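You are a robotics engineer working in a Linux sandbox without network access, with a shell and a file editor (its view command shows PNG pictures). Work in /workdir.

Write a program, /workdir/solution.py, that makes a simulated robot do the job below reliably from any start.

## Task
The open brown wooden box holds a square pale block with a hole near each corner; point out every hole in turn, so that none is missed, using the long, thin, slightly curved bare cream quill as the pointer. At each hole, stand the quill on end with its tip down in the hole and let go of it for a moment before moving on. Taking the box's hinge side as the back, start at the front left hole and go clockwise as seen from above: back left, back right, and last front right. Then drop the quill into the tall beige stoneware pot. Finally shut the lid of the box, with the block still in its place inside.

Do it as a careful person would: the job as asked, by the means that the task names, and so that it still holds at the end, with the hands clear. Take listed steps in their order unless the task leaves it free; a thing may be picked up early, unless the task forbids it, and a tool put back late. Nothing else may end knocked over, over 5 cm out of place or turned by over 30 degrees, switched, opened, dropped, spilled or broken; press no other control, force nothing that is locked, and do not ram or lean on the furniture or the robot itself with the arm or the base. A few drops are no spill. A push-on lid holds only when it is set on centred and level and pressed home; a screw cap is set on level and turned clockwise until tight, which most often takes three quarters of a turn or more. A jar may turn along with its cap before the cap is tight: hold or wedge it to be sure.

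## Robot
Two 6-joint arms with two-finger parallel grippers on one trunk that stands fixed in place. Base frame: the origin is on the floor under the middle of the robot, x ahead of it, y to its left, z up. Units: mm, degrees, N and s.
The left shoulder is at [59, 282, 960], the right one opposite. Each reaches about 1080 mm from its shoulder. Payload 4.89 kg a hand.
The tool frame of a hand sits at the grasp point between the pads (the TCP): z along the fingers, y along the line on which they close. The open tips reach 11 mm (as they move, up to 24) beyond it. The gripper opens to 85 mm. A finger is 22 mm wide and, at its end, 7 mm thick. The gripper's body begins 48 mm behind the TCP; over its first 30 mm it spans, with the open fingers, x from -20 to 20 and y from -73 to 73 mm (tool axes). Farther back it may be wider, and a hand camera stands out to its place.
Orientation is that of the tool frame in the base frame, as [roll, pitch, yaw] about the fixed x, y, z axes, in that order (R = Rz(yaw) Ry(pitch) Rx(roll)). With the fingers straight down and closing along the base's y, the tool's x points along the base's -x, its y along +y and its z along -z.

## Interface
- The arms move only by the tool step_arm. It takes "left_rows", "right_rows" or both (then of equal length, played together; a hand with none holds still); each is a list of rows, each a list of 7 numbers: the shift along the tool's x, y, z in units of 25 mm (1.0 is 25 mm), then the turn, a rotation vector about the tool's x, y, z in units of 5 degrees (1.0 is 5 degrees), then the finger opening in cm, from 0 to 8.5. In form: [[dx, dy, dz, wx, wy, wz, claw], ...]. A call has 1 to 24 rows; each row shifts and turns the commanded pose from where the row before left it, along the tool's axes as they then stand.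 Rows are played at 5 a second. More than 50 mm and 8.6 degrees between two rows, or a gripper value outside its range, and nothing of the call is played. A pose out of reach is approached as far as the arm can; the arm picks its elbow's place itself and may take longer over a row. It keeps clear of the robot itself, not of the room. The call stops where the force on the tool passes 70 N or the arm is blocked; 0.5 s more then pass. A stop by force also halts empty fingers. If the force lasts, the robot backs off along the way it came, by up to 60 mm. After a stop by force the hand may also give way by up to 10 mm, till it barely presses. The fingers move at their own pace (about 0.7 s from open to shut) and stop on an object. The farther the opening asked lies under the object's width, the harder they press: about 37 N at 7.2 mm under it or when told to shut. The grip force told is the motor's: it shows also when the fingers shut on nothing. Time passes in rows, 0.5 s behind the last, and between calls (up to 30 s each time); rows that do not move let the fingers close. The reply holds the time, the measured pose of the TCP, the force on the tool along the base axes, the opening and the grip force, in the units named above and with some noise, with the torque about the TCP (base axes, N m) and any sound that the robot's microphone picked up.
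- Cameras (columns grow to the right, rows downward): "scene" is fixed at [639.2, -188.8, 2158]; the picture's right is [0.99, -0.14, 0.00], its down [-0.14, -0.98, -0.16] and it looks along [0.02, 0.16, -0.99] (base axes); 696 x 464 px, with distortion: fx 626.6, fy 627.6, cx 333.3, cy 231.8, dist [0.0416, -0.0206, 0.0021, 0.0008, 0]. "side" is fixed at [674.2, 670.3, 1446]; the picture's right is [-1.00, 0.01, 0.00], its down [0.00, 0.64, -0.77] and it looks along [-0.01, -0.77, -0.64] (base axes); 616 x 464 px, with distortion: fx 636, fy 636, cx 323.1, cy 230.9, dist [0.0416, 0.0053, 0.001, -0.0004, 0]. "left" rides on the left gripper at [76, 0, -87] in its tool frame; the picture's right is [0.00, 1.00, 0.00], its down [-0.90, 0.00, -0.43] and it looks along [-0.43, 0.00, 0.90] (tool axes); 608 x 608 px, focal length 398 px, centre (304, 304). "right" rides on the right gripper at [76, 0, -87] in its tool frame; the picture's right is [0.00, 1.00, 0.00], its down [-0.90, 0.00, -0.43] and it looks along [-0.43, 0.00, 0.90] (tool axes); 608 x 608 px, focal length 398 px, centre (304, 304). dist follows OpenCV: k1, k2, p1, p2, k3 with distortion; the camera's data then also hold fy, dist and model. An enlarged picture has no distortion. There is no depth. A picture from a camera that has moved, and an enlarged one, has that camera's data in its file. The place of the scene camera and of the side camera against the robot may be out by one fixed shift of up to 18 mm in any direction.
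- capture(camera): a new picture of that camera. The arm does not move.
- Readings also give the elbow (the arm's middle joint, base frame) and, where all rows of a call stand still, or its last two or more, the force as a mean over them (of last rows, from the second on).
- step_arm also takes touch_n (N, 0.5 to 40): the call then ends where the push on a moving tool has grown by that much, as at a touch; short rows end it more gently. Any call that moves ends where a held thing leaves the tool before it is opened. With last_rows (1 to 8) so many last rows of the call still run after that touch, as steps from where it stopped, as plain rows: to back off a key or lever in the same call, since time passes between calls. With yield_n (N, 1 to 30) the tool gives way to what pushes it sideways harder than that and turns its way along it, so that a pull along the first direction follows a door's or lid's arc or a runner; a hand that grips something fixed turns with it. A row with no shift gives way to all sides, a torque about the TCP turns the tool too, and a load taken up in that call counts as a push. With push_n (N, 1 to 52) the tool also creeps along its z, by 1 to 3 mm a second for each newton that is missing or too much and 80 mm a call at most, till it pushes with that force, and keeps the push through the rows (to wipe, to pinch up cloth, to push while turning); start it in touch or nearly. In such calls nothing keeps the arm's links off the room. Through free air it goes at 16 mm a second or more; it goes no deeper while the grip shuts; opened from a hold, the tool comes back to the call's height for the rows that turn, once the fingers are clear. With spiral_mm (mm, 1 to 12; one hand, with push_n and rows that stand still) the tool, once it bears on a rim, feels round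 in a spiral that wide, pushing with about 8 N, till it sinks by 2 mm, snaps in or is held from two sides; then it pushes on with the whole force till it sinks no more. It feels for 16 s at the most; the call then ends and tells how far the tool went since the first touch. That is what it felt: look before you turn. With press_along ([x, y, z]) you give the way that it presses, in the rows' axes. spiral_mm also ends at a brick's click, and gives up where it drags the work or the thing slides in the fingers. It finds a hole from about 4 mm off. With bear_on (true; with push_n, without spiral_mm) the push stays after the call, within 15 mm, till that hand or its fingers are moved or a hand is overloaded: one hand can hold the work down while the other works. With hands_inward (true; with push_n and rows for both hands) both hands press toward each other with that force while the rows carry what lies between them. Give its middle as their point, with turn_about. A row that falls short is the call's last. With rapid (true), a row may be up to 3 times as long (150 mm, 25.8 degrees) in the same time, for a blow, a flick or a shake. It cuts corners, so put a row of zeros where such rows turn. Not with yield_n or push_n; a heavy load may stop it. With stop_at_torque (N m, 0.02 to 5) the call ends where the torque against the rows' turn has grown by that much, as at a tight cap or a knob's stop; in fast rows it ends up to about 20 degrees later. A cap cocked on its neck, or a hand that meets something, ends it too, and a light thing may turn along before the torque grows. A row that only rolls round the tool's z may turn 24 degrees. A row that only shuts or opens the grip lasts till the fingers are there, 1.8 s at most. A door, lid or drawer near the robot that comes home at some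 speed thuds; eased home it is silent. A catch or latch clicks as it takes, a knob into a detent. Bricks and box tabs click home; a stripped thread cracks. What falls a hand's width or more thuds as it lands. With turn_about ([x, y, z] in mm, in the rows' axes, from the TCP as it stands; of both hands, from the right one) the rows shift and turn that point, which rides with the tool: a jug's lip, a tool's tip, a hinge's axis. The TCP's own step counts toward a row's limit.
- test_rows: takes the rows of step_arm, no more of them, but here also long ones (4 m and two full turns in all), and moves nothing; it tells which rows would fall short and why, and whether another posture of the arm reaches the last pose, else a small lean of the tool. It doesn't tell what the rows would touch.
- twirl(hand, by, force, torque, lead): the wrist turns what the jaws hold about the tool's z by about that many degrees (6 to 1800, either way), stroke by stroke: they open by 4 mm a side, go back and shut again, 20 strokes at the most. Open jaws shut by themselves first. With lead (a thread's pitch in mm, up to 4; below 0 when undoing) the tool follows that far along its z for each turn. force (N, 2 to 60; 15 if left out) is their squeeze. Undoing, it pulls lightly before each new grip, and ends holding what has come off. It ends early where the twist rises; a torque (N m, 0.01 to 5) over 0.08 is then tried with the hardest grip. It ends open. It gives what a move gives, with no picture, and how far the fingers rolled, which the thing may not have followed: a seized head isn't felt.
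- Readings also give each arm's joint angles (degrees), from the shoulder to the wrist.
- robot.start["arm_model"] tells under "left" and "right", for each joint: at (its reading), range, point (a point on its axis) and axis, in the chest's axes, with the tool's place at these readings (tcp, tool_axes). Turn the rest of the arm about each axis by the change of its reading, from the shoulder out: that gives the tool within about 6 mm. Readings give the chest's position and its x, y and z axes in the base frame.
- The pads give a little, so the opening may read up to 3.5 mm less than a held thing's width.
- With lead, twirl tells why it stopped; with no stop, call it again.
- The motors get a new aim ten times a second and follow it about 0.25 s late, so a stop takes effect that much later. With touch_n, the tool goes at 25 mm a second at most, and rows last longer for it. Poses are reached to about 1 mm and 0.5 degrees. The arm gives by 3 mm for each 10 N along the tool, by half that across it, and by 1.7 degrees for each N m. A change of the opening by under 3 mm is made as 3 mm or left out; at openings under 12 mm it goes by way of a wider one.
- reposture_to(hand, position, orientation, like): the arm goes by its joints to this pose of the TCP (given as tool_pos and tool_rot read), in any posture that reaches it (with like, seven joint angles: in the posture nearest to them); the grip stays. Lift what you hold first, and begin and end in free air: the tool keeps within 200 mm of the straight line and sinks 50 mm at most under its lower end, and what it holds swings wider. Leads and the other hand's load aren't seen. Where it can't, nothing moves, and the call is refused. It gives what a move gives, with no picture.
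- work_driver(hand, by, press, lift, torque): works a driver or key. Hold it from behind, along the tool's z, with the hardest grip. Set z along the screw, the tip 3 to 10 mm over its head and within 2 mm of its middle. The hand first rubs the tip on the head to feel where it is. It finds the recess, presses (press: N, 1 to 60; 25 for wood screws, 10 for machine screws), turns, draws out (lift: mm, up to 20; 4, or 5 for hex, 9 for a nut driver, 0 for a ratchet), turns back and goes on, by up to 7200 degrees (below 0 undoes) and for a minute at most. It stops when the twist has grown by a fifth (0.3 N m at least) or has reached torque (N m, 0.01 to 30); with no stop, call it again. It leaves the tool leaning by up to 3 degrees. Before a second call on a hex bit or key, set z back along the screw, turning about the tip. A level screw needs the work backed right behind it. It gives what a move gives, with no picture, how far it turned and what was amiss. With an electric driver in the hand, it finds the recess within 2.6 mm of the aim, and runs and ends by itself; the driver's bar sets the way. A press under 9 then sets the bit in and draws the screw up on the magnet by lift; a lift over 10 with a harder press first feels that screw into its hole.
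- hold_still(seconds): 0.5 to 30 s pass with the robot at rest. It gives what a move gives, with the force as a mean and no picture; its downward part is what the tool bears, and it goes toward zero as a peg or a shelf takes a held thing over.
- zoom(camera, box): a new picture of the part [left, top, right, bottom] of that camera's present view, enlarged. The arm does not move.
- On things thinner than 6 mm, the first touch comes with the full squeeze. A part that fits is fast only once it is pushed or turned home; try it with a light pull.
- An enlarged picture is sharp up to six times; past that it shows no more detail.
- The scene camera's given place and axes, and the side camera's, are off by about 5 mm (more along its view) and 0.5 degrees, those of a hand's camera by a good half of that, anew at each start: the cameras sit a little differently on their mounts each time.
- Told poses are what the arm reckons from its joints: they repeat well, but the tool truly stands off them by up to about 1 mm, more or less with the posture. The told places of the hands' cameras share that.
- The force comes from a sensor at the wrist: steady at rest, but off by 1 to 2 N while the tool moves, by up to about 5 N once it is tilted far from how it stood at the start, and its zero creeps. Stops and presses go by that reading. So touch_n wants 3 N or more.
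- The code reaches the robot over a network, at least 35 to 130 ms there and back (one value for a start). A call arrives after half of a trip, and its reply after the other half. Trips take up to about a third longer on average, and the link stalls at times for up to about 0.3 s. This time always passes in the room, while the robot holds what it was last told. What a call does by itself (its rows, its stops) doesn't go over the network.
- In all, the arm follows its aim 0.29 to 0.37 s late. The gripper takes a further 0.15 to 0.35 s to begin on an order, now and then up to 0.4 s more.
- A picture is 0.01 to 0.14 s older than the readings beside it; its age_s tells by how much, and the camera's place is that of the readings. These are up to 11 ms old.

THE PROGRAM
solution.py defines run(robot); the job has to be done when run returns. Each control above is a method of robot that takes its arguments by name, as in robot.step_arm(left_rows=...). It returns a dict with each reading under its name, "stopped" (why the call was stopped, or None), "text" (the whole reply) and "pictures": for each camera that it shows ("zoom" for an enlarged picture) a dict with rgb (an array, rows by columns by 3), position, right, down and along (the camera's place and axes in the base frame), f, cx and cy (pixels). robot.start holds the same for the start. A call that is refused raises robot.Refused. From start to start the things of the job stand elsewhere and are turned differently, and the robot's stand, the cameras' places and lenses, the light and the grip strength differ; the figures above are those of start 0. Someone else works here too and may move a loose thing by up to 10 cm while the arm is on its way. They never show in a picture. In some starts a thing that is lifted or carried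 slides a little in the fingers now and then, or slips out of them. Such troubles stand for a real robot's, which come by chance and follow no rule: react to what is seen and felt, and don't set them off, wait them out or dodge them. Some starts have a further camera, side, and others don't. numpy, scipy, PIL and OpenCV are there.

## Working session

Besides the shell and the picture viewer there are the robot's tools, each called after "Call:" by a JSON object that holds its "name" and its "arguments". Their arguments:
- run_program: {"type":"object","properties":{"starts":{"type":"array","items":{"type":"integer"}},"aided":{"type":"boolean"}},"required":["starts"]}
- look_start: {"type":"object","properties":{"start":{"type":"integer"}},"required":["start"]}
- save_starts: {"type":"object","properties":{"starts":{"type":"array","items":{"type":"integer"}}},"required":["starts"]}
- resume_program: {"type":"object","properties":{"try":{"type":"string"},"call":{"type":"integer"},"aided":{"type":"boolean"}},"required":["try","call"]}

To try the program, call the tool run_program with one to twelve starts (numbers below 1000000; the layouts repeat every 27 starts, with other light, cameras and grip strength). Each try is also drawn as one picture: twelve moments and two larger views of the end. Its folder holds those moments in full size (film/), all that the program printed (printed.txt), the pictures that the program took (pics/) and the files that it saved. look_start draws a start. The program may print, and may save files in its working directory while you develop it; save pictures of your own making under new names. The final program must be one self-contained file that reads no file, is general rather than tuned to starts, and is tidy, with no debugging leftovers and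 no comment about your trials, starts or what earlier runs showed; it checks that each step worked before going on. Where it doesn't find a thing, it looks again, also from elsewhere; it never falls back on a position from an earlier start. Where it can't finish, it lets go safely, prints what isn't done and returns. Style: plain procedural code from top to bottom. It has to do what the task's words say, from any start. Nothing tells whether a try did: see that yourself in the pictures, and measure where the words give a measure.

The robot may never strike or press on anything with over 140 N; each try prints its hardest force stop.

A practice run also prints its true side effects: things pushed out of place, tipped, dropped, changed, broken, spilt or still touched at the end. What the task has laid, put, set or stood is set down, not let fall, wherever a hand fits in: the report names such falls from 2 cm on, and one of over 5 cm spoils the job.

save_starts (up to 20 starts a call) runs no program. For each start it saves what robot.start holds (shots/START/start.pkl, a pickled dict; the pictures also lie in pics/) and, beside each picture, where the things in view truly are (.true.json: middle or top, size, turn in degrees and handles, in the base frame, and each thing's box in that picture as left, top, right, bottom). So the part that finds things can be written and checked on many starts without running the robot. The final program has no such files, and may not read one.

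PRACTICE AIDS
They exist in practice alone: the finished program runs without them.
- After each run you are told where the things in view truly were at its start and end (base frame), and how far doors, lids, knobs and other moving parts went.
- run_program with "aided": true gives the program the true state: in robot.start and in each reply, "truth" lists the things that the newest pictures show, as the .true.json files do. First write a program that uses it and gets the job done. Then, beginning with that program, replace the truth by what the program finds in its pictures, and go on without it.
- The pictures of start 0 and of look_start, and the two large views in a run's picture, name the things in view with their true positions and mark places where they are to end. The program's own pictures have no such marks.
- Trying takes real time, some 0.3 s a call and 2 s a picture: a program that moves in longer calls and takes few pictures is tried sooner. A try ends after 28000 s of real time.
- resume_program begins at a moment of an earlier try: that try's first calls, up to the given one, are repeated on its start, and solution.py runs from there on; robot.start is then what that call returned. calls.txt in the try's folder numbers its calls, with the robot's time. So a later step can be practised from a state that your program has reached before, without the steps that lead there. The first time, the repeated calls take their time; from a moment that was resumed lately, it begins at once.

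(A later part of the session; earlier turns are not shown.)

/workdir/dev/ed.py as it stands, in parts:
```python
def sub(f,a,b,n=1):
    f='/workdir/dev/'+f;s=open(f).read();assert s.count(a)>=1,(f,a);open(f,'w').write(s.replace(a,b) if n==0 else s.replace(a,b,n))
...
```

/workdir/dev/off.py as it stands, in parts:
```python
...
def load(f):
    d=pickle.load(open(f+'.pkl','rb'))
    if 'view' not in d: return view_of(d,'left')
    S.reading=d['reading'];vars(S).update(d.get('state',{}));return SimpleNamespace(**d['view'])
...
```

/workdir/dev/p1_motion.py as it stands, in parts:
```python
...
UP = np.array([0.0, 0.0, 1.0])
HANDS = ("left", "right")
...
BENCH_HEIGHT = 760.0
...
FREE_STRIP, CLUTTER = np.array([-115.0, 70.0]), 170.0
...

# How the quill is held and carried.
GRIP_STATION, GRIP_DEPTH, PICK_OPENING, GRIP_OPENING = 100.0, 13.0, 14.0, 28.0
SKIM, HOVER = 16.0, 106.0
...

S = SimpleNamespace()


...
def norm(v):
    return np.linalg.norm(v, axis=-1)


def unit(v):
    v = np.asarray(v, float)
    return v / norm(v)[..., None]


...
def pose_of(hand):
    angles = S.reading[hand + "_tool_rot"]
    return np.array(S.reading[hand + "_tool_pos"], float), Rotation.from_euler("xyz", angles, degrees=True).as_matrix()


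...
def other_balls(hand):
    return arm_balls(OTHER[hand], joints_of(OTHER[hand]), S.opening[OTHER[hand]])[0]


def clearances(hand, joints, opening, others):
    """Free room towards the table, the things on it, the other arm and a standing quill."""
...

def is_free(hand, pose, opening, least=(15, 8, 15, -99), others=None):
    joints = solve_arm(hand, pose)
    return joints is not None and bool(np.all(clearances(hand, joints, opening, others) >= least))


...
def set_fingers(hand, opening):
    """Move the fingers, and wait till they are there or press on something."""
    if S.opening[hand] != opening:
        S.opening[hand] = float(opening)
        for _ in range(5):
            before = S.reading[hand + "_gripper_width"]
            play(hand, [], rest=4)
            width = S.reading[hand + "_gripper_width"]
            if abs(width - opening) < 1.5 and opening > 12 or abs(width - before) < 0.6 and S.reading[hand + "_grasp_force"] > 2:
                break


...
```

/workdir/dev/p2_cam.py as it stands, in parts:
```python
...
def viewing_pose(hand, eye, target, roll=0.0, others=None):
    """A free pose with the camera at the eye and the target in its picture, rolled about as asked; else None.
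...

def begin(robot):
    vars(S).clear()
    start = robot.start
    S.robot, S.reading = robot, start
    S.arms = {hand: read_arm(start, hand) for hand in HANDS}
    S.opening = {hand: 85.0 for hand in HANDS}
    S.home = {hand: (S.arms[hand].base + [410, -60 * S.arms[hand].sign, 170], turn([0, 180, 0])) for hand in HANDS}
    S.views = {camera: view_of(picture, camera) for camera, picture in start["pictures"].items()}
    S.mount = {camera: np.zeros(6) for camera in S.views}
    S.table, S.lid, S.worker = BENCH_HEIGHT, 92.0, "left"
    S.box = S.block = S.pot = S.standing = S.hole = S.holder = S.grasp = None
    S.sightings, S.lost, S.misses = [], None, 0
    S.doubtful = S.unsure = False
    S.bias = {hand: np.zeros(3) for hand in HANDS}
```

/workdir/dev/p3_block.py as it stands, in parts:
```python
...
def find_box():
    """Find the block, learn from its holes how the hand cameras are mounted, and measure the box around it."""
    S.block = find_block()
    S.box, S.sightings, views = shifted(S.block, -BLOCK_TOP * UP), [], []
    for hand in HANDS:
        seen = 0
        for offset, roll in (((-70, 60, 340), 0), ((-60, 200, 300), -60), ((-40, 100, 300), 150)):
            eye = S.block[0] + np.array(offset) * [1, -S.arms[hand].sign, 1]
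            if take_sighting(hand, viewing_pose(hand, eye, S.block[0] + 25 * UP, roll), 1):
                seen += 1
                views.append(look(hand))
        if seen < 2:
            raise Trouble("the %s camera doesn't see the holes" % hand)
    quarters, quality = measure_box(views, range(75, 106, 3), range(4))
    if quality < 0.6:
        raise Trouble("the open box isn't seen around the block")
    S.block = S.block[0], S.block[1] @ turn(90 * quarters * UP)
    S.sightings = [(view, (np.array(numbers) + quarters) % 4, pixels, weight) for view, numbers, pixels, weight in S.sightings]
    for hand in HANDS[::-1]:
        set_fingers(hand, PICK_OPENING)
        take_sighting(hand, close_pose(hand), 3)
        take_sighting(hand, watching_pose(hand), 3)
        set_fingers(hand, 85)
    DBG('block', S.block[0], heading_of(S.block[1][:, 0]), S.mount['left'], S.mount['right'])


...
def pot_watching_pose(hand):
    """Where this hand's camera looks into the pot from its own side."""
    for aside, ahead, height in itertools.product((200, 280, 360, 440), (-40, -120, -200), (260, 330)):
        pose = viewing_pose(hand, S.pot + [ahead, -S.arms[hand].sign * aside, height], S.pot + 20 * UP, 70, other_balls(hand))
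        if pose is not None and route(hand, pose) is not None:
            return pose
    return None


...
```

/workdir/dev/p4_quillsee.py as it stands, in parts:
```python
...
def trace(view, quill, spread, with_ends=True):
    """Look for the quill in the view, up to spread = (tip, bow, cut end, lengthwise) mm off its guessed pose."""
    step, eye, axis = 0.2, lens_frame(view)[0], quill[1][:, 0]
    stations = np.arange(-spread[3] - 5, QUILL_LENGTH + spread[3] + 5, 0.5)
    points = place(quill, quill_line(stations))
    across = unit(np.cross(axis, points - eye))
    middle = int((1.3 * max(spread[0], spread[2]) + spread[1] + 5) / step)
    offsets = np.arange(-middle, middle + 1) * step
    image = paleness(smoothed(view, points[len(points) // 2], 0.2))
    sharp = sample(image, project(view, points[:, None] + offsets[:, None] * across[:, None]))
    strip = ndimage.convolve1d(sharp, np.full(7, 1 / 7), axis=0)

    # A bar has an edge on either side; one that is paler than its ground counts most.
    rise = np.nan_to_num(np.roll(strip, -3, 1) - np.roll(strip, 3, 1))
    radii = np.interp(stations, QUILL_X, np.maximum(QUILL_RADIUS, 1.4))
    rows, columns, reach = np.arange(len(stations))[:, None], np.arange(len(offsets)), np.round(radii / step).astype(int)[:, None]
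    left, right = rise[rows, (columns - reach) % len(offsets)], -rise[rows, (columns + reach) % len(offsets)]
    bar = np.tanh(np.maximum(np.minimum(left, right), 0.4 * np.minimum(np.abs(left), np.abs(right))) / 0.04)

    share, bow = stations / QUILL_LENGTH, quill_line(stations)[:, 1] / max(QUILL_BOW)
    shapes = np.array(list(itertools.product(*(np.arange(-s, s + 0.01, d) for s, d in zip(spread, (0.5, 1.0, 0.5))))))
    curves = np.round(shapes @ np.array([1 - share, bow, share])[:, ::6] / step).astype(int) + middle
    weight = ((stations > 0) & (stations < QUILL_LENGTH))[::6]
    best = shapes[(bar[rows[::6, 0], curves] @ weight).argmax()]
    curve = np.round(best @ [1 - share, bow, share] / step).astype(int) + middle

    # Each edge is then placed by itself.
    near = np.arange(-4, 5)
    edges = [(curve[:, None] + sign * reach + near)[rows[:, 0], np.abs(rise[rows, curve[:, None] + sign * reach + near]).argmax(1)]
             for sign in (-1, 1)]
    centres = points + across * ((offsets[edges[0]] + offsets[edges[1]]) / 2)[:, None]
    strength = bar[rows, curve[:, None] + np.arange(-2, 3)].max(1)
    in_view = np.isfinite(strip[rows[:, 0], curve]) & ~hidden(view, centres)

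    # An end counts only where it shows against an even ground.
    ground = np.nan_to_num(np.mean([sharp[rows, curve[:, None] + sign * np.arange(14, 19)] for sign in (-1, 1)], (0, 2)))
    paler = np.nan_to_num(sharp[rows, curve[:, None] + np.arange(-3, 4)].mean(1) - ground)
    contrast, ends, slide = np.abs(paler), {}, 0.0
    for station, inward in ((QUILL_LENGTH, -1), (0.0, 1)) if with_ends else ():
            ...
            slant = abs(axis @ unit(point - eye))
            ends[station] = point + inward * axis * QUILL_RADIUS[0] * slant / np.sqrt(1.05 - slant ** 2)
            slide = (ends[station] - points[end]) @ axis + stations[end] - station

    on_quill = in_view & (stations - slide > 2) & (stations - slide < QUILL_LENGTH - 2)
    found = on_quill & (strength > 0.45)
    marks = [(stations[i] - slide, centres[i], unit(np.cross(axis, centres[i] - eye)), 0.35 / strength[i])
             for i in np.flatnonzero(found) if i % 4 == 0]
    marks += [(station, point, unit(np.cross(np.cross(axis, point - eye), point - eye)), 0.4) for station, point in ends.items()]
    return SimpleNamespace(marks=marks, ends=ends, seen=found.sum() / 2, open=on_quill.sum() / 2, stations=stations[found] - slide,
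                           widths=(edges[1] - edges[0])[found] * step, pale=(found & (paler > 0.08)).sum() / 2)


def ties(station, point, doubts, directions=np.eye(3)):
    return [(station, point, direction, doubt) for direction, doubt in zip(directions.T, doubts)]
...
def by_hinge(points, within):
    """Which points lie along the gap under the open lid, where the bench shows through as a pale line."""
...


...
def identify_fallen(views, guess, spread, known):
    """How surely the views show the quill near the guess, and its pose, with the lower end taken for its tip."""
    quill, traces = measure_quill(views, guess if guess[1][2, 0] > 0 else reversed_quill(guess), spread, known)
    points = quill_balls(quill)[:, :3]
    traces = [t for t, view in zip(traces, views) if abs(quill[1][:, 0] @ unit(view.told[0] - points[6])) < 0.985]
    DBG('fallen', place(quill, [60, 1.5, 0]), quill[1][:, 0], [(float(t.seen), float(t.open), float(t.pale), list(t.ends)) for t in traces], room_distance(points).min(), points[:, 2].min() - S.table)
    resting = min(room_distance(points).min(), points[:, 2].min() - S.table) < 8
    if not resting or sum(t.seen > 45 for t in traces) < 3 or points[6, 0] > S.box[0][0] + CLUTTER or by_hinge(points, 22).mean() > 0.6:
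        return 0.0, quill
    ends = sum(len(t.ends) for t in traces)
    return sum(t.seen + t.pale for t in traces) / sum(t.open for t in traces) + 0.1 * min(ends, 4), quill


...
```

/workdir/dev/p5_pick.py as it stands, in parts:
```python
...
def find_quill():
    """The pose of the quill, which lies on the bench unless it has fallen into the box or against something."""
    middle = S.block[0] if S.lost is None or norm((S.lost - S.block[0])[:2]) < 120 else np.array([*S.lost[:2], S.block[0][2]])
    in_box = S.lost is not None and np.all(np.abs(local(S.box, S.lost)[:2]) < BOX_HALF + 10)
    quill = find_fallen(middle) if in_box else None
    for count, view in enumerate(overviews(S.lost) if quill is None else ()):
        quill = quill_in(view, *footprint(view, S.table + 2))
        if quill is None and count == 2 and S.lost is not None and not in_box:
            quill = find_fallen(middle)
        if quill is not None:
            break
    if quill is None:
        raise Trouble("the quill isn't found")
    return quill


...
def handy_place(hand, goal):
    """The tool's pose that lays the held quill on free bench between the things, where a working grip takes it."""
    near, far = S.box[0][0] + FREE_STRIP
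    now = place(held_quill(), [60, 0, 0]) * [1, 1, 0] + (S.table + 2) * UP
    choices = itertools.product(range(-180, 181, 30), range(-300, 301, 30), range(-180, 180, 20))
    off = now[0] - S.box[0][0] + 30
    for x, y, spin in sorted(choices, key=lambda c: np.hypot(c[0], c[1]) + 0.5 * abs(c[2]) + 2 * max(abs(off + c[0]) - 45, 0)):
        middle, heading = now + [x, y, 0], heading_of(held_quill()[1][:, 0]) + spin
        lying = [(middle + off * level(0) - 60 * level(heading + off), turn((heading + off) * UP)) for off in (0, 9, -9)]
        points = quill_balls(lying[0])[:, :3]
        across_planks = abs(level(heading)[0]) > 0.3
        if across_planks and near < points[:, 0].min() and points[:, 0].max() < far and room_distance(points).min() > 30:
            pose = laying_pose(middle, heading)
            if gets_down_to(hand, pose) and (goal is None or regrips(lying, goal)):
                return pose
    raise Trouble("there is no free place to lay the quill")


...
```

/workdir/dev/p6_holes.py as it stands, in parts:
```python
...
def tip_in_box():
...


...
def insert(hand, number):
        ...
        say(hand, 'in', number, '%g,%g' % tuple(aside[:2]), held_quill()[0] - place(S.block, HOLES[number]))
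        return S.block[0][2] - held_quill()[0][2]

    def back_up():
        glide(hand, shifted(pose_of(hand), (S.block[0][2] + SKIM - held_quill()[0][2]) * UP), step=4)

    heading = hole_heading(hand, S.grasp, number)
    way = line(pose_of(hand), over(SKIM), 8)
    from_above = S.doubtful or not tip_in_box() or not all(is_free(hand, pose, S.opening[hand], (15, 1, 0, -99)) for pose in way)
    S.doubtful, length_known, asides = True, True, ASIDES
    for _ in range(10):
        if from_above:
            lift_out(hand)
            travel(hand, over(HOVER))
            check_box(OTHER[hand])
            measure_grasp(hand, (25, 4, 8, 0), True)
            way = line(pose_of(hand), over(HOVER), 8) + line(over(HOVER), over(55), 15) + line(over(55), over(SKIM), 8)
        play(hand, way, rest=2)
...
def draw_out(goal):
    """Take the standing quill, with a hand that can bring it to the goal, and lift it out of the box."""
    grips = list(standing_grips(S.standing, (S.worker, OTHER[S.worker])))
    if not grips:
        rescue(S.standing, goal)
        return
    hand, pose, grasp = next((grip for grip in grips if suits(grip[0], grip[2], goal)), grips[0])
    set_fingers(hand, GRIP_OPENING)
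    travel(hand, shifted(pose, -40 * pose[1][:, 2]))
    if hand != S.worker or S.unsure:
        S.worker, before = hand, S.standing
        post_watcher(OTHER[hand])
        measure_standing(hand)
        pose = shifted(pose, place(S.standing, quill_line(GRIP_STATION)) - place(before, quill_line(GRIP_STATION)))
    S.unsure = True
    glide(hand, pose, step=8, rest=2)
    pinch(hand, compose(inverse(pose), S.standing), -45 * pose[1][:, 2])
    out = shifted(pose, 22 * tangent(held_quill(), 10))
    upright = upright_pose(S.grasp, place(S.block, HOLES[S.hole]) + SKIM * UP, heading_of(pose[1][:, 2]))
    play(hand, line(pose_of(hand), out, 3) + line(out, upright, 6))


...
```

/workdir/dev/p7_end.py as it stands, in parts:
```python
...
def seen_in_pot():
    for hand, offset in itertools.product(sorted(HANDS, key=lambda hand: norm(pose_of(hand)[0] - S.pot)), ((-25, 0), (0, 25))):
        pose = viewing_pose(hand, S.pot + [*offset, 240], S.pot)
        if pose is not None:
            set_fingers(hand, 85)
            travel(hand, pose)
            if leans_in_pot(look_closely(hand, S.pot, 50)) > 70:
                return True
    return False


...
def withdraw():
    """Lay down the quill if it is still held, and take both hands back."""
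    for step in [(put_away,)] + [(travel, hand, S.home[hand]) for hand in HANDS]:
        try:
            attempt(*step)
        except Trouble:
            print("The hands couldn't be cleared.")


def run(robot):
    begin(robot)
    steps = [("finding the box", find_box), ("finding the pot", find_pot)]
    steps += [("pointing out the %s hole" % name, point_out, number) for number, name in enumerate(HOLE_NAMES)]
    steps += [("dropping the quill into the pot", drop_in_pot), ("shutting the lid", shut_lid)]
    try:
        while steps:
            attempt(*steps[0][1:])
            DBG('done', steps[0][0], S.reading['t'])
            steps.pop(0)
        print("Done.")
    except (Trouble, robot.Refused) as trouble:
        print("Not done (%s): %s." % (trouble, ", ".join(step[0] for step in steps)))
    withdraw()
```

```bash
cd /workdir/dev; python3 - <<'E'
from ed import *
sub('p1_motion.py','''            if abs(width - opening) < 1.5 and opening > 12 or abs(width - before) < 0.6 and S.reading[hand + "_grasp_force"] > 2:
''','''            pressing = abs(width - before) < 0.6 and S.reading[hand + "_grasp_force"] > 2
            if pressing or opening > 12 and abs(width - opening) < 1.5:
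''')
sub('p3_block.py','''    S.sightings = [(view, (np.array(numbers) + quarters) % 4, pixels, weight) for view, numbers, pixels, weight in S.sightings]
''','''    S.sightings = [(view, (np.array(numbers) + quarters) % 4, *rest) for view, numbers, *rest in S.sightings]
''')
sub('p3_block.py','''        pose = viewing_pose(hand, S.pot + [ahead, -S.arms[hand].sign * aside, height], S.pot + 20 * UP, 70, other_balls(hand))
''','''        eye = S.pot + [ahead, -S.arms[hand].sign * aside, height]
        pose = viewing_pose(hand, eye, S.pot + 20 * UP, 70, other_balls(hand))
''')
sub('p4_quillsee.py','''    rows, columns, reach = np.arange(len(stations))[:, None], np.arange(len(offsets)), np.round(radii / step).astype(int)[:, None]
''','''    rows, columns = np.arange(len(stations))[:, None], np.arange(len(offsets))
    reach = np.round(radii / step).astype(int)[:, None]
''')
sub('p4_quillsee.py','''    near = np.arange(-4, 5)
    edges = [(curve[:, None] + sign * reach + near)[rows[:, 0], np.abs(rise[rows, curve[:, None] + sign * reach + near]).argmax(1)]
             for sign in (-1, 1)]
''','''    bands = [curve[:, None] + sign * reach + np.arange(-4, 5) for sign in (-1, 1)]
    edges = [band[rows[:, 0], np.abs(rise[rows, band]).argmax(1)] for band in bands]
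''')
sub('p4_quillsee.py','''    marks += [(station, point, unit(np.cross(np.cross(axis, point - eye), point - eye)), 0.4) for station, point in ends.items()]
    return SimpleNamespace(marks=marks, ends=ends, seen=found.sum() / 2, open=on_quill.sum() / 2, stations=stations[found] - slide,
                           widths=(edges[1] - edges[0])[found] * step, pale=(found & (paler > 0.08)).sum() / 2)
''','''    marks += [(station, point, unit(np.cross(np.cross(axis, point - eye), point - eye)), 0.4)
              for station, point in ends.items()]
    return SimpleNamespace(marks=marks, ends=ends, stations=stations[found] - slide,
                           widths=(edges[1] - edges[0])[found] * step, seen=found.sum() / 2, open=on_quill.sum() / 2,
                           pale=(found & (paler > 0.08)).sum() / 2)
''')
sub('p4_quillsee.py','''    """Look for the quill in the view, up to spread = (tip, bow, cut end, lengthwise) mm off its guessed pose."""
''','''    """Look for the quill in the view, up to spread = (tip, bow, cut end, lengthwise) mm off its guessed pose.

    Gives its marks, ends and widths, and how many mm of it lie open to the view, are seen, and are seen to be pale.
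    """
''')
sub('p4_quillsee.py','''    if not resting or sum(t.seen > 45 for t in traces) < 3 or points[6, 0] > S.box[0][0] + CLUTTER or by_hinge(points, 22).mean() > 0.6:
''','''    other_thing = points[6, 0] > S.box[0][0] + CLUTTER or by_hinge(points, 22).mean() > 0.6
    if other_thing or not resting or sum(t.seen > 45 for t in traces) < 3:
''')
sub('p5_pick.py','''    middle = S.block[0] if S.lost is None or norm((S.lost - S.block[0])[:2]) < 120 else np.array([*S.lost[:2], S.block[0][2]])
''','''    by_box = S.lost is None or norm((S.lost - S.block[0])[:2]) < 120
    middle = S.block[0] if by_box else np.array([*S.lost[:2], S.block[0][2]])
''')
sub('p5_pick.py','''    off = now[0] - S.box[0][0] + 30
    for x, y, spin in sorted(choices, key=lambda c: np.hypot(c[0], c[1]) + 0.5 * abs(c[2]) + 2 * max(abs(off + c[0]) - 45, 0)):
''','''
    def effort(choice):
        x, y, spin = choice
        return np.hypot(x, y) + 0.5 * abs(spin) + 2 * max(abs(now[0] + x - S.box[0][0] + 30) - 45, 0)

    for x, y, spin in sorted(choices, key=effort):
''')
sub('p6_holes.py','''    from_above = S.doubtful or not tip_in_box() or not all(is_free(hand, pose, S.opening[hand], (15, 1, 0, -99)) for pose in way)
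''','''    clear = tip_in_box() and all(is_free(hand, pose, S.opening[hand], (15, 1, 0, -99)) for pose in way)
    from_above = S.doubtful or not clear
''')
sub('p6_holes.py','hand, pose, grasp = next((grip for grip in grips','hand, pose, _ = next((grip for grip in grips')
sub('p7_end.py','''    for hand, offset in itertools.product(sorted(HANDS, key=lambda hand: norm(pose_of(hand)[0] - S.pot)), ((-25, 0), (0, 25))):
''','''    hands = sorted(HANDS, key=lambda hand: norm(pose_of(hand)[0] - S.pot))
    for hand, offset in itertools.product(hands, ((-25, 0), (0, 25))):
''')
sub('p7_end.py','except (Trouble, robot.Refused) as trouble:','except Exception as trouble:')
sub('p7_end.py','''        except Trouble:
            print("The hands couldn't be cleared.")''','''        except Exception as trouble:
            print("The hands couldn't be cleared (%s)." % trouble)''')
sub('p1_motion.py','''S = SimpleNamespace()
''','''# What the program knows at the moment; begin() sets it up.
S = SimpleNamespace()
''')
sub('p2_cam.py','''    S.table, S.lid, S.worker = BENCH_HEIGHT, 92.0, "left"
    S.box = S.block = S.pot = S.standing = S.hole = S.holder = S.grasp = None
    S.sightings, S.lost, S.misses = [], None, 0
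    S.doubtful = S.unsure = False
    S.bias = {hand: np.zeros(3) for hand in HANDS}
''','''    S.sightings = []                                # holes as the hand cameras have seen them
    S.table, S.lid = BENCH_HEIGHT, 92.0             # first guesses, till they are measured
    S.box = S.block = S.pot = None                  # frames of the box and the block's top; the middle of the pot's mouth
    S.holder, S.grasp = None, None                  # the hand that holds the quill, and the quill's pose in it
    S.standing, S.hole, S.worker = None, None, "left"   # the standing quill's pose, its hole, the hand that stood it
    S.lost, S.misses = None, 0                      # where the quill was when it got away; grips missed in a row
    S.doubtful = S.unsure = False                   # whether the held, or the standing, quill has to be measured anew
    S.bias = {hand: np.zeros(3) for hand in HANDS}  # how far off their seen places the holes have been felt
''')
sub('p2_cam.py','''S.standing, S.hole, S.worker = None, None, "left"   # the standing quill's pose, its hole, the hand that stood it''','''S.standing = S.hole = None                      # the standing quill's pose, and its hole
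    S.worker = "left"                               # the hand that was last at the standing quill''')
sub('p2_cam.py','''def begin(robot):
''','''def begin(robot):
    """Read the arms' model and the first pictures; nothing is known yet of where the things are."""
''')
sub('p1_motion.py','''def is_free(hand, pose, opening, least=(15, 8, 15, -99), others=None):
''','''def is_free(hand, pose, opening, least, others=None):
    """Whether the pose is in reach and leaves at least these four clearances."""
''')
sub('p1_motion.py','''# How the quill is held and carried.
''','''# How the quill is held, how high over the block its tip is carried, and where it feels for a hole.
''')
E
cd /workdir; grep -n "is_free(" dev/p*.py | grep -v "(\(-\?[0-9]\+, \)\{3\}-\?[0-9]\+)" ; python3 dev/final.py; python3 /tmp/lint.py; grep -n -i -E "trial|start [0-9]|debug|earlier|runs" solution.py
```

```text
dev/p1_motion.py:271:def is_free(hand, pose, opening, least, others=None):
1727 lines; longest 125
unused top {'run'}
S never read set() never set set()
31:# The quill's middle line: x runs from its tip to its cut end, y along its bow.
128:    """Origin on the hinge; the lid runs along -x and its outer face looks along z."""
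```

Call:
{"name": "run_program", "arguments": {"starts": [50004,50005,50006,50007,50008,50009,50010,50011,50012,50013,50014,50015], "aided": false}}

```text
start 50004: the program ran to its end; ended at 354 s after 167 calls; force stops 0; side effects: none; picture: runs/030_start50004/film.png
truly, at the start (base frame, mm): curved long quill middle [716.0, 117.0, 762.0], turned -86.0 degrees; first jig hole top [811.0, 169.0, 771.0], turned -90.0 degrees; third jig hole top [849.0, 169.0, 771.0], turned -90.0 degrees; fourth jig hole top [849.0, 131.0, 771.0], turned -90.0 degrees; second jig hole top [811.0, 131.0, 771.0], turned -90.0 degrees; stoneware feather pot middle [830.0, -304.0, 822.0], turned -6.0 degrees; chair box lid middle [882.0, 150.0, 882.0], turned to 92.1 degrees (shut 0.0, open 105.0); wooden chair box middle [830.0, 150.0, 795.0], turned -90.0 degrees; four-hole leg jig middle [830.0, 150.0, 774.0], turned -90.0 degrees
truly, at the end (base frame, mm): curved long quill middle [818.0, -315.0, 823.0], turned -131.0 degrees; first jig hole top [808.0, 171.0, 771.0], turned -91.0 degrees; third jig hole top [846.0, 171.0, 771.0], turned -91.0 degrees; fourth jig hole top [845.0, 133.0, 771.0], turned -91.0 degrees; second jig hole top [807.0, 133.0, 771.0], turned -91.0 degrees; stoneware feather pot middle [830.0, -304.0, 822.0], turned -6.0 degrees; chair box lid middle [823.0, 150.0, 835.0], turned to -0.0 degrees (shut 0.0, open 105.0)
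truly, parts that move: chair box lid turns from 0 (shut) to 105 (open) degrees: 92.1 at the start, -0 to 93 on the way, -0 at the end
Done.

start 50005: the program ran to its end; ended at 425 s after 213 calls; force stops 0; side effects: none; picture: runs/030_start50005/film.png
truly, at the start (base frame, mm): curved long quill middle [807.0, 91.0, 762.0], turned -81.0 degrees; first jig hole top [811.0, 269.0, 771.0], turned -90.0 degrees; third jig hole top [849.0, 269.0, 771.0], turned -90.0 degrees; fourth jig hole top [849.0, 231.0, 771.0], turned -90.0 degrees; second jig hole top [811.0, 231.0, 771.0], turned -90.0 degrees; stoneware feather pot middle [778.0, -77.0, 822.0], turned -139.0 degrees; chair box lid middle [882.0, 250.0, 882.0], turned to 92.1 degrees (shut 0.0, open 105.0)
truly, at the end (base frame, mm): curved long quill middle [764.0, -71.0, 823.0], turned 147.0 degrees; first jig hole top [806.0, 270.0, 771.0], turned -90.0 degrees; third jig hole top [844.0, 270.0, 771.0], turned -90.0 degrees; fourth jig hole top [844.0, 232.0, 771.0], turned -90.0 degrees; second jig hole top [806.0, 232.0, 771.0], turned -90.0 degrees; stoneware feather pot middle [778.0, -77.0, 822.0], turned -139.0 degrees; chair box lid middle [822.0, 249.0, 835.0], turned to -0.0 degrees (shut 0.0, open 105.0)
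truly, parts that move: chair box lid turns from 0 (shut) to 105 (open) degrees: 92.1 at the start, -0 to 93 on the way, -0 at the end
Trouble: stopped in row 2 (left hand): the held thing left the tool; the commanded pose is now the measured one
Trouble: the quill has left the fingers
Trouble: the quill has left the fingers
Done.

start 50006: the program ran to its end; ended at 558 s after 264 calls; force stops 0; side effects: none; picture: runs/030_start50006/film.png
truly, at the start (base frame, mm): curved long quill middle [731.0, 15.0, 762.0], turned -76.0 degrees; first jig hole top [861.0, 219.0, 771.0], turned -90.0 degrees; third jig hole top [899.0, 219.0, 771.0], turned -90.0 degrees; fourth jig hole top [899.0, 181.0, 771.0], turned -90.0 degrees; second jig hole top [861.0, 181.0, 771.0], turned -90.0 degrees; stoneware feather pot middle [811.0, -158.0, 822.0], turned 138.0 degrees; chair box lid middle [932.0, 200.0, 882.0], turned to 92.1 degrees (shut 0.0, open 105.0)
truly, at the end (base frame, mm): curved long quill middle [795.0, -155.0, 823.0], turned 160.0 degrees; first jig hole top [855.0, 218.0, 771.0], turned -89.0 degrees; third jig hole top [893.0, 218.0, 771.0], turned -89.0 degrees; fourth jig hole top [894.0, 180.0, 771.0], turned -89.0 degrees; second jig hole top [856.0, 180.0, 771.0], turned -89.0 degrees; stoneware feather pot middle [811.0, -158.0, 822.0], turned 138.0 degrees; chair box lid middle [871.0, 197.0, 835.0], turned to -0.0 degrees (shut 0.0, open 105.0)
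truly, parts that move: chair box lid turns from 0 (shut) to 105 (open) degrees: 92.1 at the start, -0 to 93.8 on the way, -0 at the end
Trouble: the quill has left the fingers
Trouble: the quill has left the fingers
Trouble: the quill has left the fingers
Done.

start 50007: the program ran to its end; ended at 421 s after 215 calls; force stops 0; side effects: none; picture: runs/030_start50007/film.png
truly, at the start (base frame, mm): curved long quill middle [770.0, -152.0, 762.0], turned -180.0 degrees; first jig hole top [761.0, 169.0, 771.0], turned -90.0 degrees; third jig hole top [799.0, 169.0, 771.0], turned -90.0 degrees; fourth jig hole top [799.0, 131.0, 771.0], turned -90.0 degrees; second jig hole top [761.0, 131.0, 771.0], turned -90.0 degrees; stoneware feather pot middle [799.0, -315.0, 822.0], turned 139.0 degrees; chair box lid middle [832.0, 150.0, 882.0], turned to 92.1 degrees (shut 0.0, open 105.0)
truly, at the end (base frame, mm): curved long quill middle [782.0, -311.0, 823.0], turned 163.0 degrees; first jig hole top [757.0, 174.0, 771.0], turned -92.0 degrees; third jig hole top [795.0, 173.0, 771.0], turned -92.0 degrees; fourth jig hole top [794.0, 135.0, 771.0], turned -92.0 degrees; second jig hole top [756.0, 136.0, 771.0], turned -92.0 degrees; stoneware feather pot middle [799.0, -315.0, 822.0], turned 139.0 degrees; chair box lid middle [774.0, 149.0, 835.0], turned to -0.0 degrees (shut 0.0, open 105.0)
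truly, parts that move: chair box lid turns from 0 (shut) to 105 (open) degrees: 92.1 at the start, -0 to 93.3 on the way, -0 at the end
Done.

start 50008: the program ran to its end; ended at 521 s after 258 calls; force stops 0; side effects: none; picture: runs/030_start50008/film.png
truly, at the start (base frame, mm): curved long quill middle [839.0, -55.0, 762.0], turned 37.0 degrees; first jig hole top [811.0, 219.0, 771.0], turned -90.0 degrees; third jig hole top [849.0, 219.0, 771.0], turned -90.0 degrees; fourth jig hole top [849.0, 181.0, 771.0], turned -90.0 degrees; second jig hole top [811.0, 181.0, 771.0], turned -90.0 degrees; stoneware feather pot middle [695.0, -189.0, 822.0], turned -68.0 degrees; chair box lid middle [882.0, 200.0, 882.0], turned to 92.1 degrees (shut 0.0, open 105.0)
truly, at the end (base frame, mm): curved long quill middle [697.0, -189.0, 814.0], turned -86.0 degrees; first jig hole top [808.0, 218.0, 771.0], turned -90.0 degrees; third jig hole top [846.0, 218.0, 771.0], turned -90.0 degrees; fourth jig hole top [846.0, 180.0, 771.0], turned -90.0 degrees; second jig hole top [808.0, 180.0, 771.0], turned -90.0 degrees; stoneware feather pot middle [695.0, -189.0, 822.0], turned -68.0 degrees; chair box lid middle [824.0, 199.0, 835.0], turned to -0.0 degrees (shut 0.0, open 105.0)
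truly, parts that move: chair box lid turns from 0 (shut) to 105 (open) degrees: 92.1 at the start, -0 to 93.1 on the way, -0 at the end
Trouble: the quill has left the fingers
Done.

start 50009: the program ran to its end; ended at 393 s after 194 calls; force stops 0; side effects: none; picture: runs/030_start50009/film.png
truly, at the start (base frame, mm): curved long quill middle [682.0, 106.0, 762.0], turned 26.0 degrees; first jig hole top [761.0, 269.0, 771.0], turned -90.0 degrees; third jig hole top [799.0, 269.0, 771.0], turned -90.0 degrees; fourth jig hole top [799.0, 231.0, 771.0], turned -90.0 degrees; second jig hole top [761.0, 231.0, 771.0], turned -90.0 degrees; stoneware feather pot middle [775.0, -81.0, 822.0], turned -115.0 degrees; chair box lid middle [832.0, 250.0, 882.0], turned to 92.1 degrees (shut 0.0, open 105.0); wooden chair box middle [780.0, 250.0, 795.0], turned -90.0 degrees; four-hole leg jig middle [780.0, 250.0, 774.0], turned -90.0 degrees
truly, at the end (base frame, mm): curved long quill middle [780.0, -67.0, 823.0], turned 70.0 degrees; first jig hole top [756.0, 273.0, 771.0], turned -89.0 degrees; third jig hole top [794.0, 273.0, 771.0], turned -89.0 degrees; fourth jig hole top [794.0, 235.0, 771.0], turned -89.0 degrees; second jig hole top [756.0, 235.0, 771.0], turned -89.0 degrees; stoneware feather pot middle [775.0, -81.0, 822.0], turned -115.0 degrees; chair box lid middle [773.0, 251.0, 835.0], turned to -0.0 degrees (shut 0.0, open 105.0)
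truly, parts that move: chair box lid turns from 0 (shut) to 105 (open) degrees: 92.1 at the start, -0 to 93.1 on the way, -0 at the end
Done.

start 50010: the program ran to its end; ended at 381 s after 182 calls; force stops 0; side effects: none; picture: runs/030_start50010/film.png
truly, at the start (base frame, mm): curved long quill middle [723.0, -129.0, 762.0], turned -98.0 degrees; first jig hole top [861.0, 219.0, 771.0], turned -90.0 degrees; third jig hole top [899.0, 219.0, 771.0], turned -90.0 degrees; fourth jig hole top [899.0, 181.0, 771.0], turned -90.0 degrees; second jig hole top [861.0, 181.0, 771.0], turned -90.0 degrees; stoneware feather pot middle [917.0, -386.0, 822.0], turned -125.0 degrees; chair box lid middle [932.0, 200.0, 882.0], turned to 92.1 degrees (shut 0.0, open 105.0)
truly, at the end (base frame, mm): curved long quill middle [901.0, -388.0, 824.0], turned -177.0 degrees; first jig hole top [856.0, 220.0, 771.0], turned -90.0 degrees; third jig hole top [894.0, 220.0, 771.0], turned -90.0 degrees; fourth jig hole top [894.0, 182.0, 771.0], turned -90.0 degrees; second jig hole top [856.0, 182.0, 771.0], turned -90.0 degrees; stoneware feather pot middle [917.0, -386.0, 822.0], turned -125.0 degrees; chair box lid middle [873.0, 200.0, 835.0], turned to -0.0 degrees (shut 0.0, open 105.0)
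truly, parts that move: chair box lid turns from 0 (shut) to 105 (open) degrees: 92.1 at the start, -0 to 93 on the way, -0 at the end
Trouble: a pose is out of reach
Done.

start 50011: the program ran to its end; ended at 486 s after 253 calls; force stops 0; side effects: none; picture: runs/030_start50011/film.png
truly, at the start (base frame, mm): curved long quill middle [702.0, -178.0, 762.0], turned -136.0 degrees; first jig hole top [811.0, 219.0, 771.0], turned -90.0 degrees; third jig hole top [849.0, 219.0, 771.0], turned -90.0 degrees; fourth jig hole top [849.0, 181.0, 771.0], turned -90.0 degrees; second jig hole top [811.0, 181.0, 771.0], turned -90.0 degrees; stoneware feather pot middle [749.0, -331.0, 822.0], turned -178.0 degrees; chair box lid middle [882.0, 200.0, 882.0], turned to 92.1 degrees (shut 0.0, open 105.0); wooden chair box middle [830.0, 200.0, 795.0], turned -90.0 degrees; four-hole leg jig middle [830.0, 200.0, 774.0], turned -90.0 degrees
truly, at the end (base frame, mm): curved long quill middle [736.0, -337.0, 822.0], turned -152.0 degrees; first jig hole top [808.0, 222.0, 771.0], turned -92.0 degrees; third jig hole top [846.0, 221.0, 771.0], turned -92.0 degrees; fourth jig hole top [844.0, 183.0, 771.0], turned -92.0 degrees; second jig hole top [806.0, 184.0, 771.0], turned -92.0 degrees; stoneware feather pot middle [749.0, -331.0, 822.0], turned -178.0 degrees; chair box lid middle [822.0, 199.0, 835.0], turned to -0.0 degrees (shut 0.0, open 105.0)
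truly, parts that move: chair box lid turns from 0 (shut) to 105 (open) degrees: 92.1 at the start, -0 to 93.2 on the way, -0 at the end
Done.

start 50012: the program ran to its end; ended at 484 s after 224 calls; force stops 0; side effects: none; picture: runs/030_start50012/film.png
truly, at the start (base frame, mm): curved long quill middle [890.0, -144.0, 762.0], turned 78.0 degrees; first jig hole top [811.0, 269.0, 771.0], turned -90.0 degrees; third jig hole top [849.0, 269.0, 771.0], turned -90.0 degrees; fourth jig hole top [849.0, 231.0, 771.0], turned -90.0 degrees; second jig hole top [811.0, 231.0, 771.0], turned -90.0 degrees; stoneware feather pot middle [864.0, -334.0, 822.0], turned -122.0 degrees; chair box lid middle [882.0, 250.0, 882.0], turned to 92.1 degrees (shut 0.0, open 105.0)
truly, at the end (base frame, mm): curved long quill middle [848.0, -333.0, 823.0], turned 170.0 degrees; first jig hole top [809.0, 268.0, 771.0], turned -91.0 degrees; third jig hole top [847.0, 268.0, 771.0], turned -91.0 degrees; fourth jig hole top [847.0, 230.0, 771.0], turned -91.0 degrees; second jig hole top [809.0, 230.0, 771.0], turned -91.0 degrees; stoneware feather pot middle [864.0, -334.0, 822.0], turned -122.0 degrees; chair box lid middle [824.0, 249.0, 835.0], turned to -0.0 degrees (shut 0.0, open 105.0)
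truly, parts that move: chair box lid turns from 0 (shut) to 105 (open) degrees: 92.1 at the start, -0 to 93 on the way, -0 at the end
Done.

start 50013: the program ran to its end; ended at 433 s after 204 calls; force stops 0; side effects: none; picture: runs/030_start50013/film.png
truly, at the start (base frame, mm): curved long quill middle [744.0, -121.0, 762.0], turned -159.0 degrees; first jig hole top [761.0, 219.0, 771.0], turned -90.0 degrees; third jig hole top [799.0, 219.0, 771.0], turned -90.0 degrees; fourth jig hole top [799.0, 181.0, 771.0], turned -90.0 degrees; second jig hole top [761.0, 181.0, 771.0], turned -90.0 degrees; stoneware feather pot middle [663.0, -214.0, 822.0], turned 79.0 degrees; chair box lid middle [832.0, 200.0, 882.0], turned to 92.1 degrees (shut 0.0, open 105.0); wooden chair box middle [780.0, 200.0, 795.0], turned -90.0 degrees; four-hole leg jig middle [780.0, 200.0, 774.0], turned -90.0 degrees
truly, at the end (base frame, mm): curved long quill middle [647.0, -221.0, 823.0], turned -153.0 degrees; first jig hole top [756.0, 220.0, 771.0], turned -89.0 degrees; third jig hole top [794.0, 221.0, 771.0], turned -89.0 degrees; fourth jig hole top [795.0, 183.0, 771.0], turned -89.0 degrees; second jig hole top [757.0, 182.0, 771.0], turned -89.0 degrees; stoneware feather pot middle [663.0, -214.0, 822.0], turned 79.0 degrees; chair box lid middle [772.0, 200.0, 835.0], turned to -0.0 degrees (shut 0.0, open 105.0)
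truly, parts that move: chair box lid turns from 0 (shut) to 105 (open) degrees: 92.1 at the start, -0 to 93 on the way, -0 at the end
Done.

start 50014: the program ran to its end; ended at 392 s after 176 calls; force stops 0; side effects: none; picture: runs/030_start50014/film.png
truly, at the start (base frame, mm): curved long quill middle [732.0, -13.0, 762.0], turned 121.0 degrees; first jig hole top [811.0, 169.0, 771.0], turned -90.0 degrees; third jig hole top [849.0, 169.0, 771.0], turned -90.0 degrees; fourth jig hole top [849.0, 131.0, 771.0], turned -90.0 degrees; second jig hole top [811.0, 131.0, 771.0], turned -90.0 degrees; stoneware feather pot middle [793.0, -282.0, 822.0], turned 132.0 degrees; chair box lid middle [882.0, 150.0, 882.0], turned to 92.1 degrees (shut 0.0, open 105.0)
truly, at the end (base frame, mm): curved long quill middle [777.0, -276.0, 823.0], turned 155.0 degrees; first jig hole top [808.0, 170.0, 771.0], turned -89.0 degrees; third jig hole top [846.0, 170.0, 771.0], turned -89.0 degrees; fourth jig hole top [846.0, 132.0, 771.0], turned -89.0 degrees; second jig hole top [808.0, 132.0, 771.0], turned -89.0 degrees; stoneware feather pot middle [793.0, -282.0, 822.0], turned 132.0 degrees; chair box lid middle [824.0, 150.0, 835.0], turned to -0.0 degrees (shut 0.0, open 105.0)
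truly, parts that move: chair box lid turns from 0 (shut) to 105 (open) degrees: 92.1 at the start, 0 to 93.1 on the way, -0 at the end
Done.

start 50015: the program ran to its end; ended at 557 s after 272 calls; force stops 0; side effects: none; picture: runs/030_start50015/film.png
truly, at the start (base frame, mm): curved long quill middle [680.0, -1.0, 762.0], turned -162.0 degrees; first jig hole top [761.0, 169.0, 771.0], turned -90.0 degrees; third jig hole top [799.0, 169.0, 771.0], turned -90.0 degrees; fourth jig hole top [799.0, 131.0, 771.0], turned -90.0 degrees; second jig hole top [761.0, 131.0, 771.0], turned -90.0 degrees; stoneware feather pot middle [713.0, -175.0, 822.0], turned 145.0 degrees; chair box lid middle [832.0, 150.0, 882.0], turned to 92.1 degrees (shut 0.0, open 105.0)
truly, at the end (base frame, mm): curved long quill middle [709.0, -190.0, 823.0], turned -101.0 degrees; first jig hole top [757.0, 170.0, 771.0], turned -90.0 degrees; third jig hole top [795.0, 170.0, 771.0], turned -90.0 degrees; fourth jig hole top [795.0, 132.0, 771.0], turned -90.0 degrees; second jig hole top [757.0, 132.0, 771.0], turned -90.0 degrees; stoneware feather pot middle [713.0, -175.0, 822.0], turned 145.0 degrees; chair box lid middle [773.0, 150.0, 835.0], turned to -0.0 degrees (shut 0.0, open 105.0)
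truly, parts that move: chair box lid turns from 0 (shut) to 105 (open) degrees: 92.1 at the start, -0 to 93 on the way, -0 at the end
Trouble: the quill has left the fingers
Trouble: the quill has left the fingers
Done.
```

```bash
cd /workdir/runs/030_start50004; ls pics | head -8; ls pics | wc -l; sed -n 62,100p calls.txt | tr '\n' ';'; echo; ls pics | grep png | tr '\n' ' ' | cut -c1-900; echo; cat pics/$(ls pics | grep zoom.json | tail -3 | head -1) | tr -d ' \n' | cut -c1-500
```

```text
000_left.json
000_left.png
000_right.json
000_right.png
000_scene.json
000_scene.png
000_side.json
000_side.png
110
62 134.8 s step_arm;63 140.1 s step_arm;64 145.4 s step_arm;65 145.5 s zoom;66 145.6 s zoom;67 145.7 s zoom;68 149.1 s step_arm;69 149.1 s zoom;70 149.2 s zoom;71 150.5 s step_arm;72 155.6 s step_arm;73 157.4 s step_arm;74 159.5 s step_arm;75 162.8 s step_arm;76 162.8 s zoom;77 162.9 s zoom;78 165.1 s step_arm;79 166.4 s step_arm;80 168.7 s step_arm;81 170.8 s step_arm;82 172.2 s step_arm;83 175.7 s step_arm;84 177.8 s step_arm;85 177.9 s zoom;86 178.0 s zoom;87 179.4 s step_arm;88 184.7 s step_arm;89 186.6 s step_arm;90 188.5 s step_arm;91 191.8 s step_arm;92 191.8 s zoom;93 191.9 s zoom;94 194.2 s step_arm;95 195.7 s step_arm;96 197.9 s step_arm;97 200.0 s step_arm;98 201.5 s step_arm;99 205.0 s step_arm;100 207.1 s step_arm;
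000_left.png 000_right.png 000_scene.png 000_side.png 002_left.png 003_zoom.png 006_zoom.png 007_left.png 010_zoom.png 011_left.png 015_zoom.png 016_left.png 022_zoom.png 023_right.png 027_zoom.png 028_right.png 032_zoom.png 033_right.png 039_zoom.png 042_zoom.png 047_zoom.png 049_zoom.png 055_left.png 058_right.png 062_right.png 066_left.png 067_zoom.png 071_zoom.png 073_zoom.png 084_zoom.png 085_zoom.png 086_zoom.png 089_zoom.png 090_zoom.png 097_zoom.png 098_zoom.png 108_zoom.png 109_zoom.png 116_zoom.png 117_zoom.png 126_zoom.png 127_zoom.png 135_zoom.png 136_zoom.png 145_zoom.png 146_zoom.png 153_zoom.png 154_zoom.png 167_right.png 177_zoom.png 179_zoom.png 183_left.png 184_right.png 198_left.png 199_right.png 

{"position":[779.2,-99.8,1068.6],"right":[-0.9559,-0.0665,-0.2859],"down":[-0.2543,0.6744,0.6931],"along":[0.1467,0.7354,-0.6617],"f":1302.5,"cx":255.0,"cy":357.9,"age_s":0.044}
```

```bash
cd /workdir; cat > dev/stands.py <<'E'
"""Montage of the watcher's picture after each release: rows = tries, columns = releases in time order."""
import sys,glob,cv2,json,numpy as np
rows=[]
for d in sys.argv[1:]:
    C=[l.split() for l in open(d+'/calls.txt')];C=[(int(c[0]),float(c[1]),c[3]) for c in C]
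    pics=sorted(p for p in glob.glob(d+'/pics/*.png') if '/000_' not in p)
    shots=[i for i,c in enumerate(C) if c[2] in('zoom','capture')]
    assert len(shots)==len(pics),(len(shots),len(pics))
    P=dict(zip(shots,pics));row=[]
    for i in shots:
        if i+1 in P and i+2 not in P and all(C[i-k][2]=='step_arm' for k in(1,2,3,4)):
            dt=[C[i-k][1]-C[i-k-1][1] for k in(1,2,3)]
            if 3.1<dt[0]<3.9 and 1.2<dt[1]<2.6 and 1.2<dt[2]<2.6:
                im=cv2.imread(P[i+1]);j=json.load(open(P[i+1][:-3]+'json'))
                # turn the picture so that the hinge side (+x) is up
                a=np.degrees(np.arctan2(j['right'][0],-j['down'][0]))
                im=cv2.warpAffine(im,cv2.getRotationMatrix2D((304,304),a,1),(608,608))
                im=(255*(cv2.resize(im,(330,330),interpolation=cv2.INTER_AREA)/255.)**.6).astype(np.uint8)
                cv2.putText(im,'%s t=%.0f'%(d.split('start')[1],C[i][1]),(3,16),0,.55,(0,255,255),1);row.append(im)
    rows.append(row)
n=max(map(len,rows))
cv2.imwrite('/tmp/m.png',np.vstack([np.hstack(r+[np.zeros((330,330,3),np.uint8)]*(n-len(r))) for r in rows]))
print([len(r) for r in rows])
E
python3 dev/stands.py runs/030_start5000[4-9]
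```

```text
[4, 4, 4, 4, 4, 4]
```

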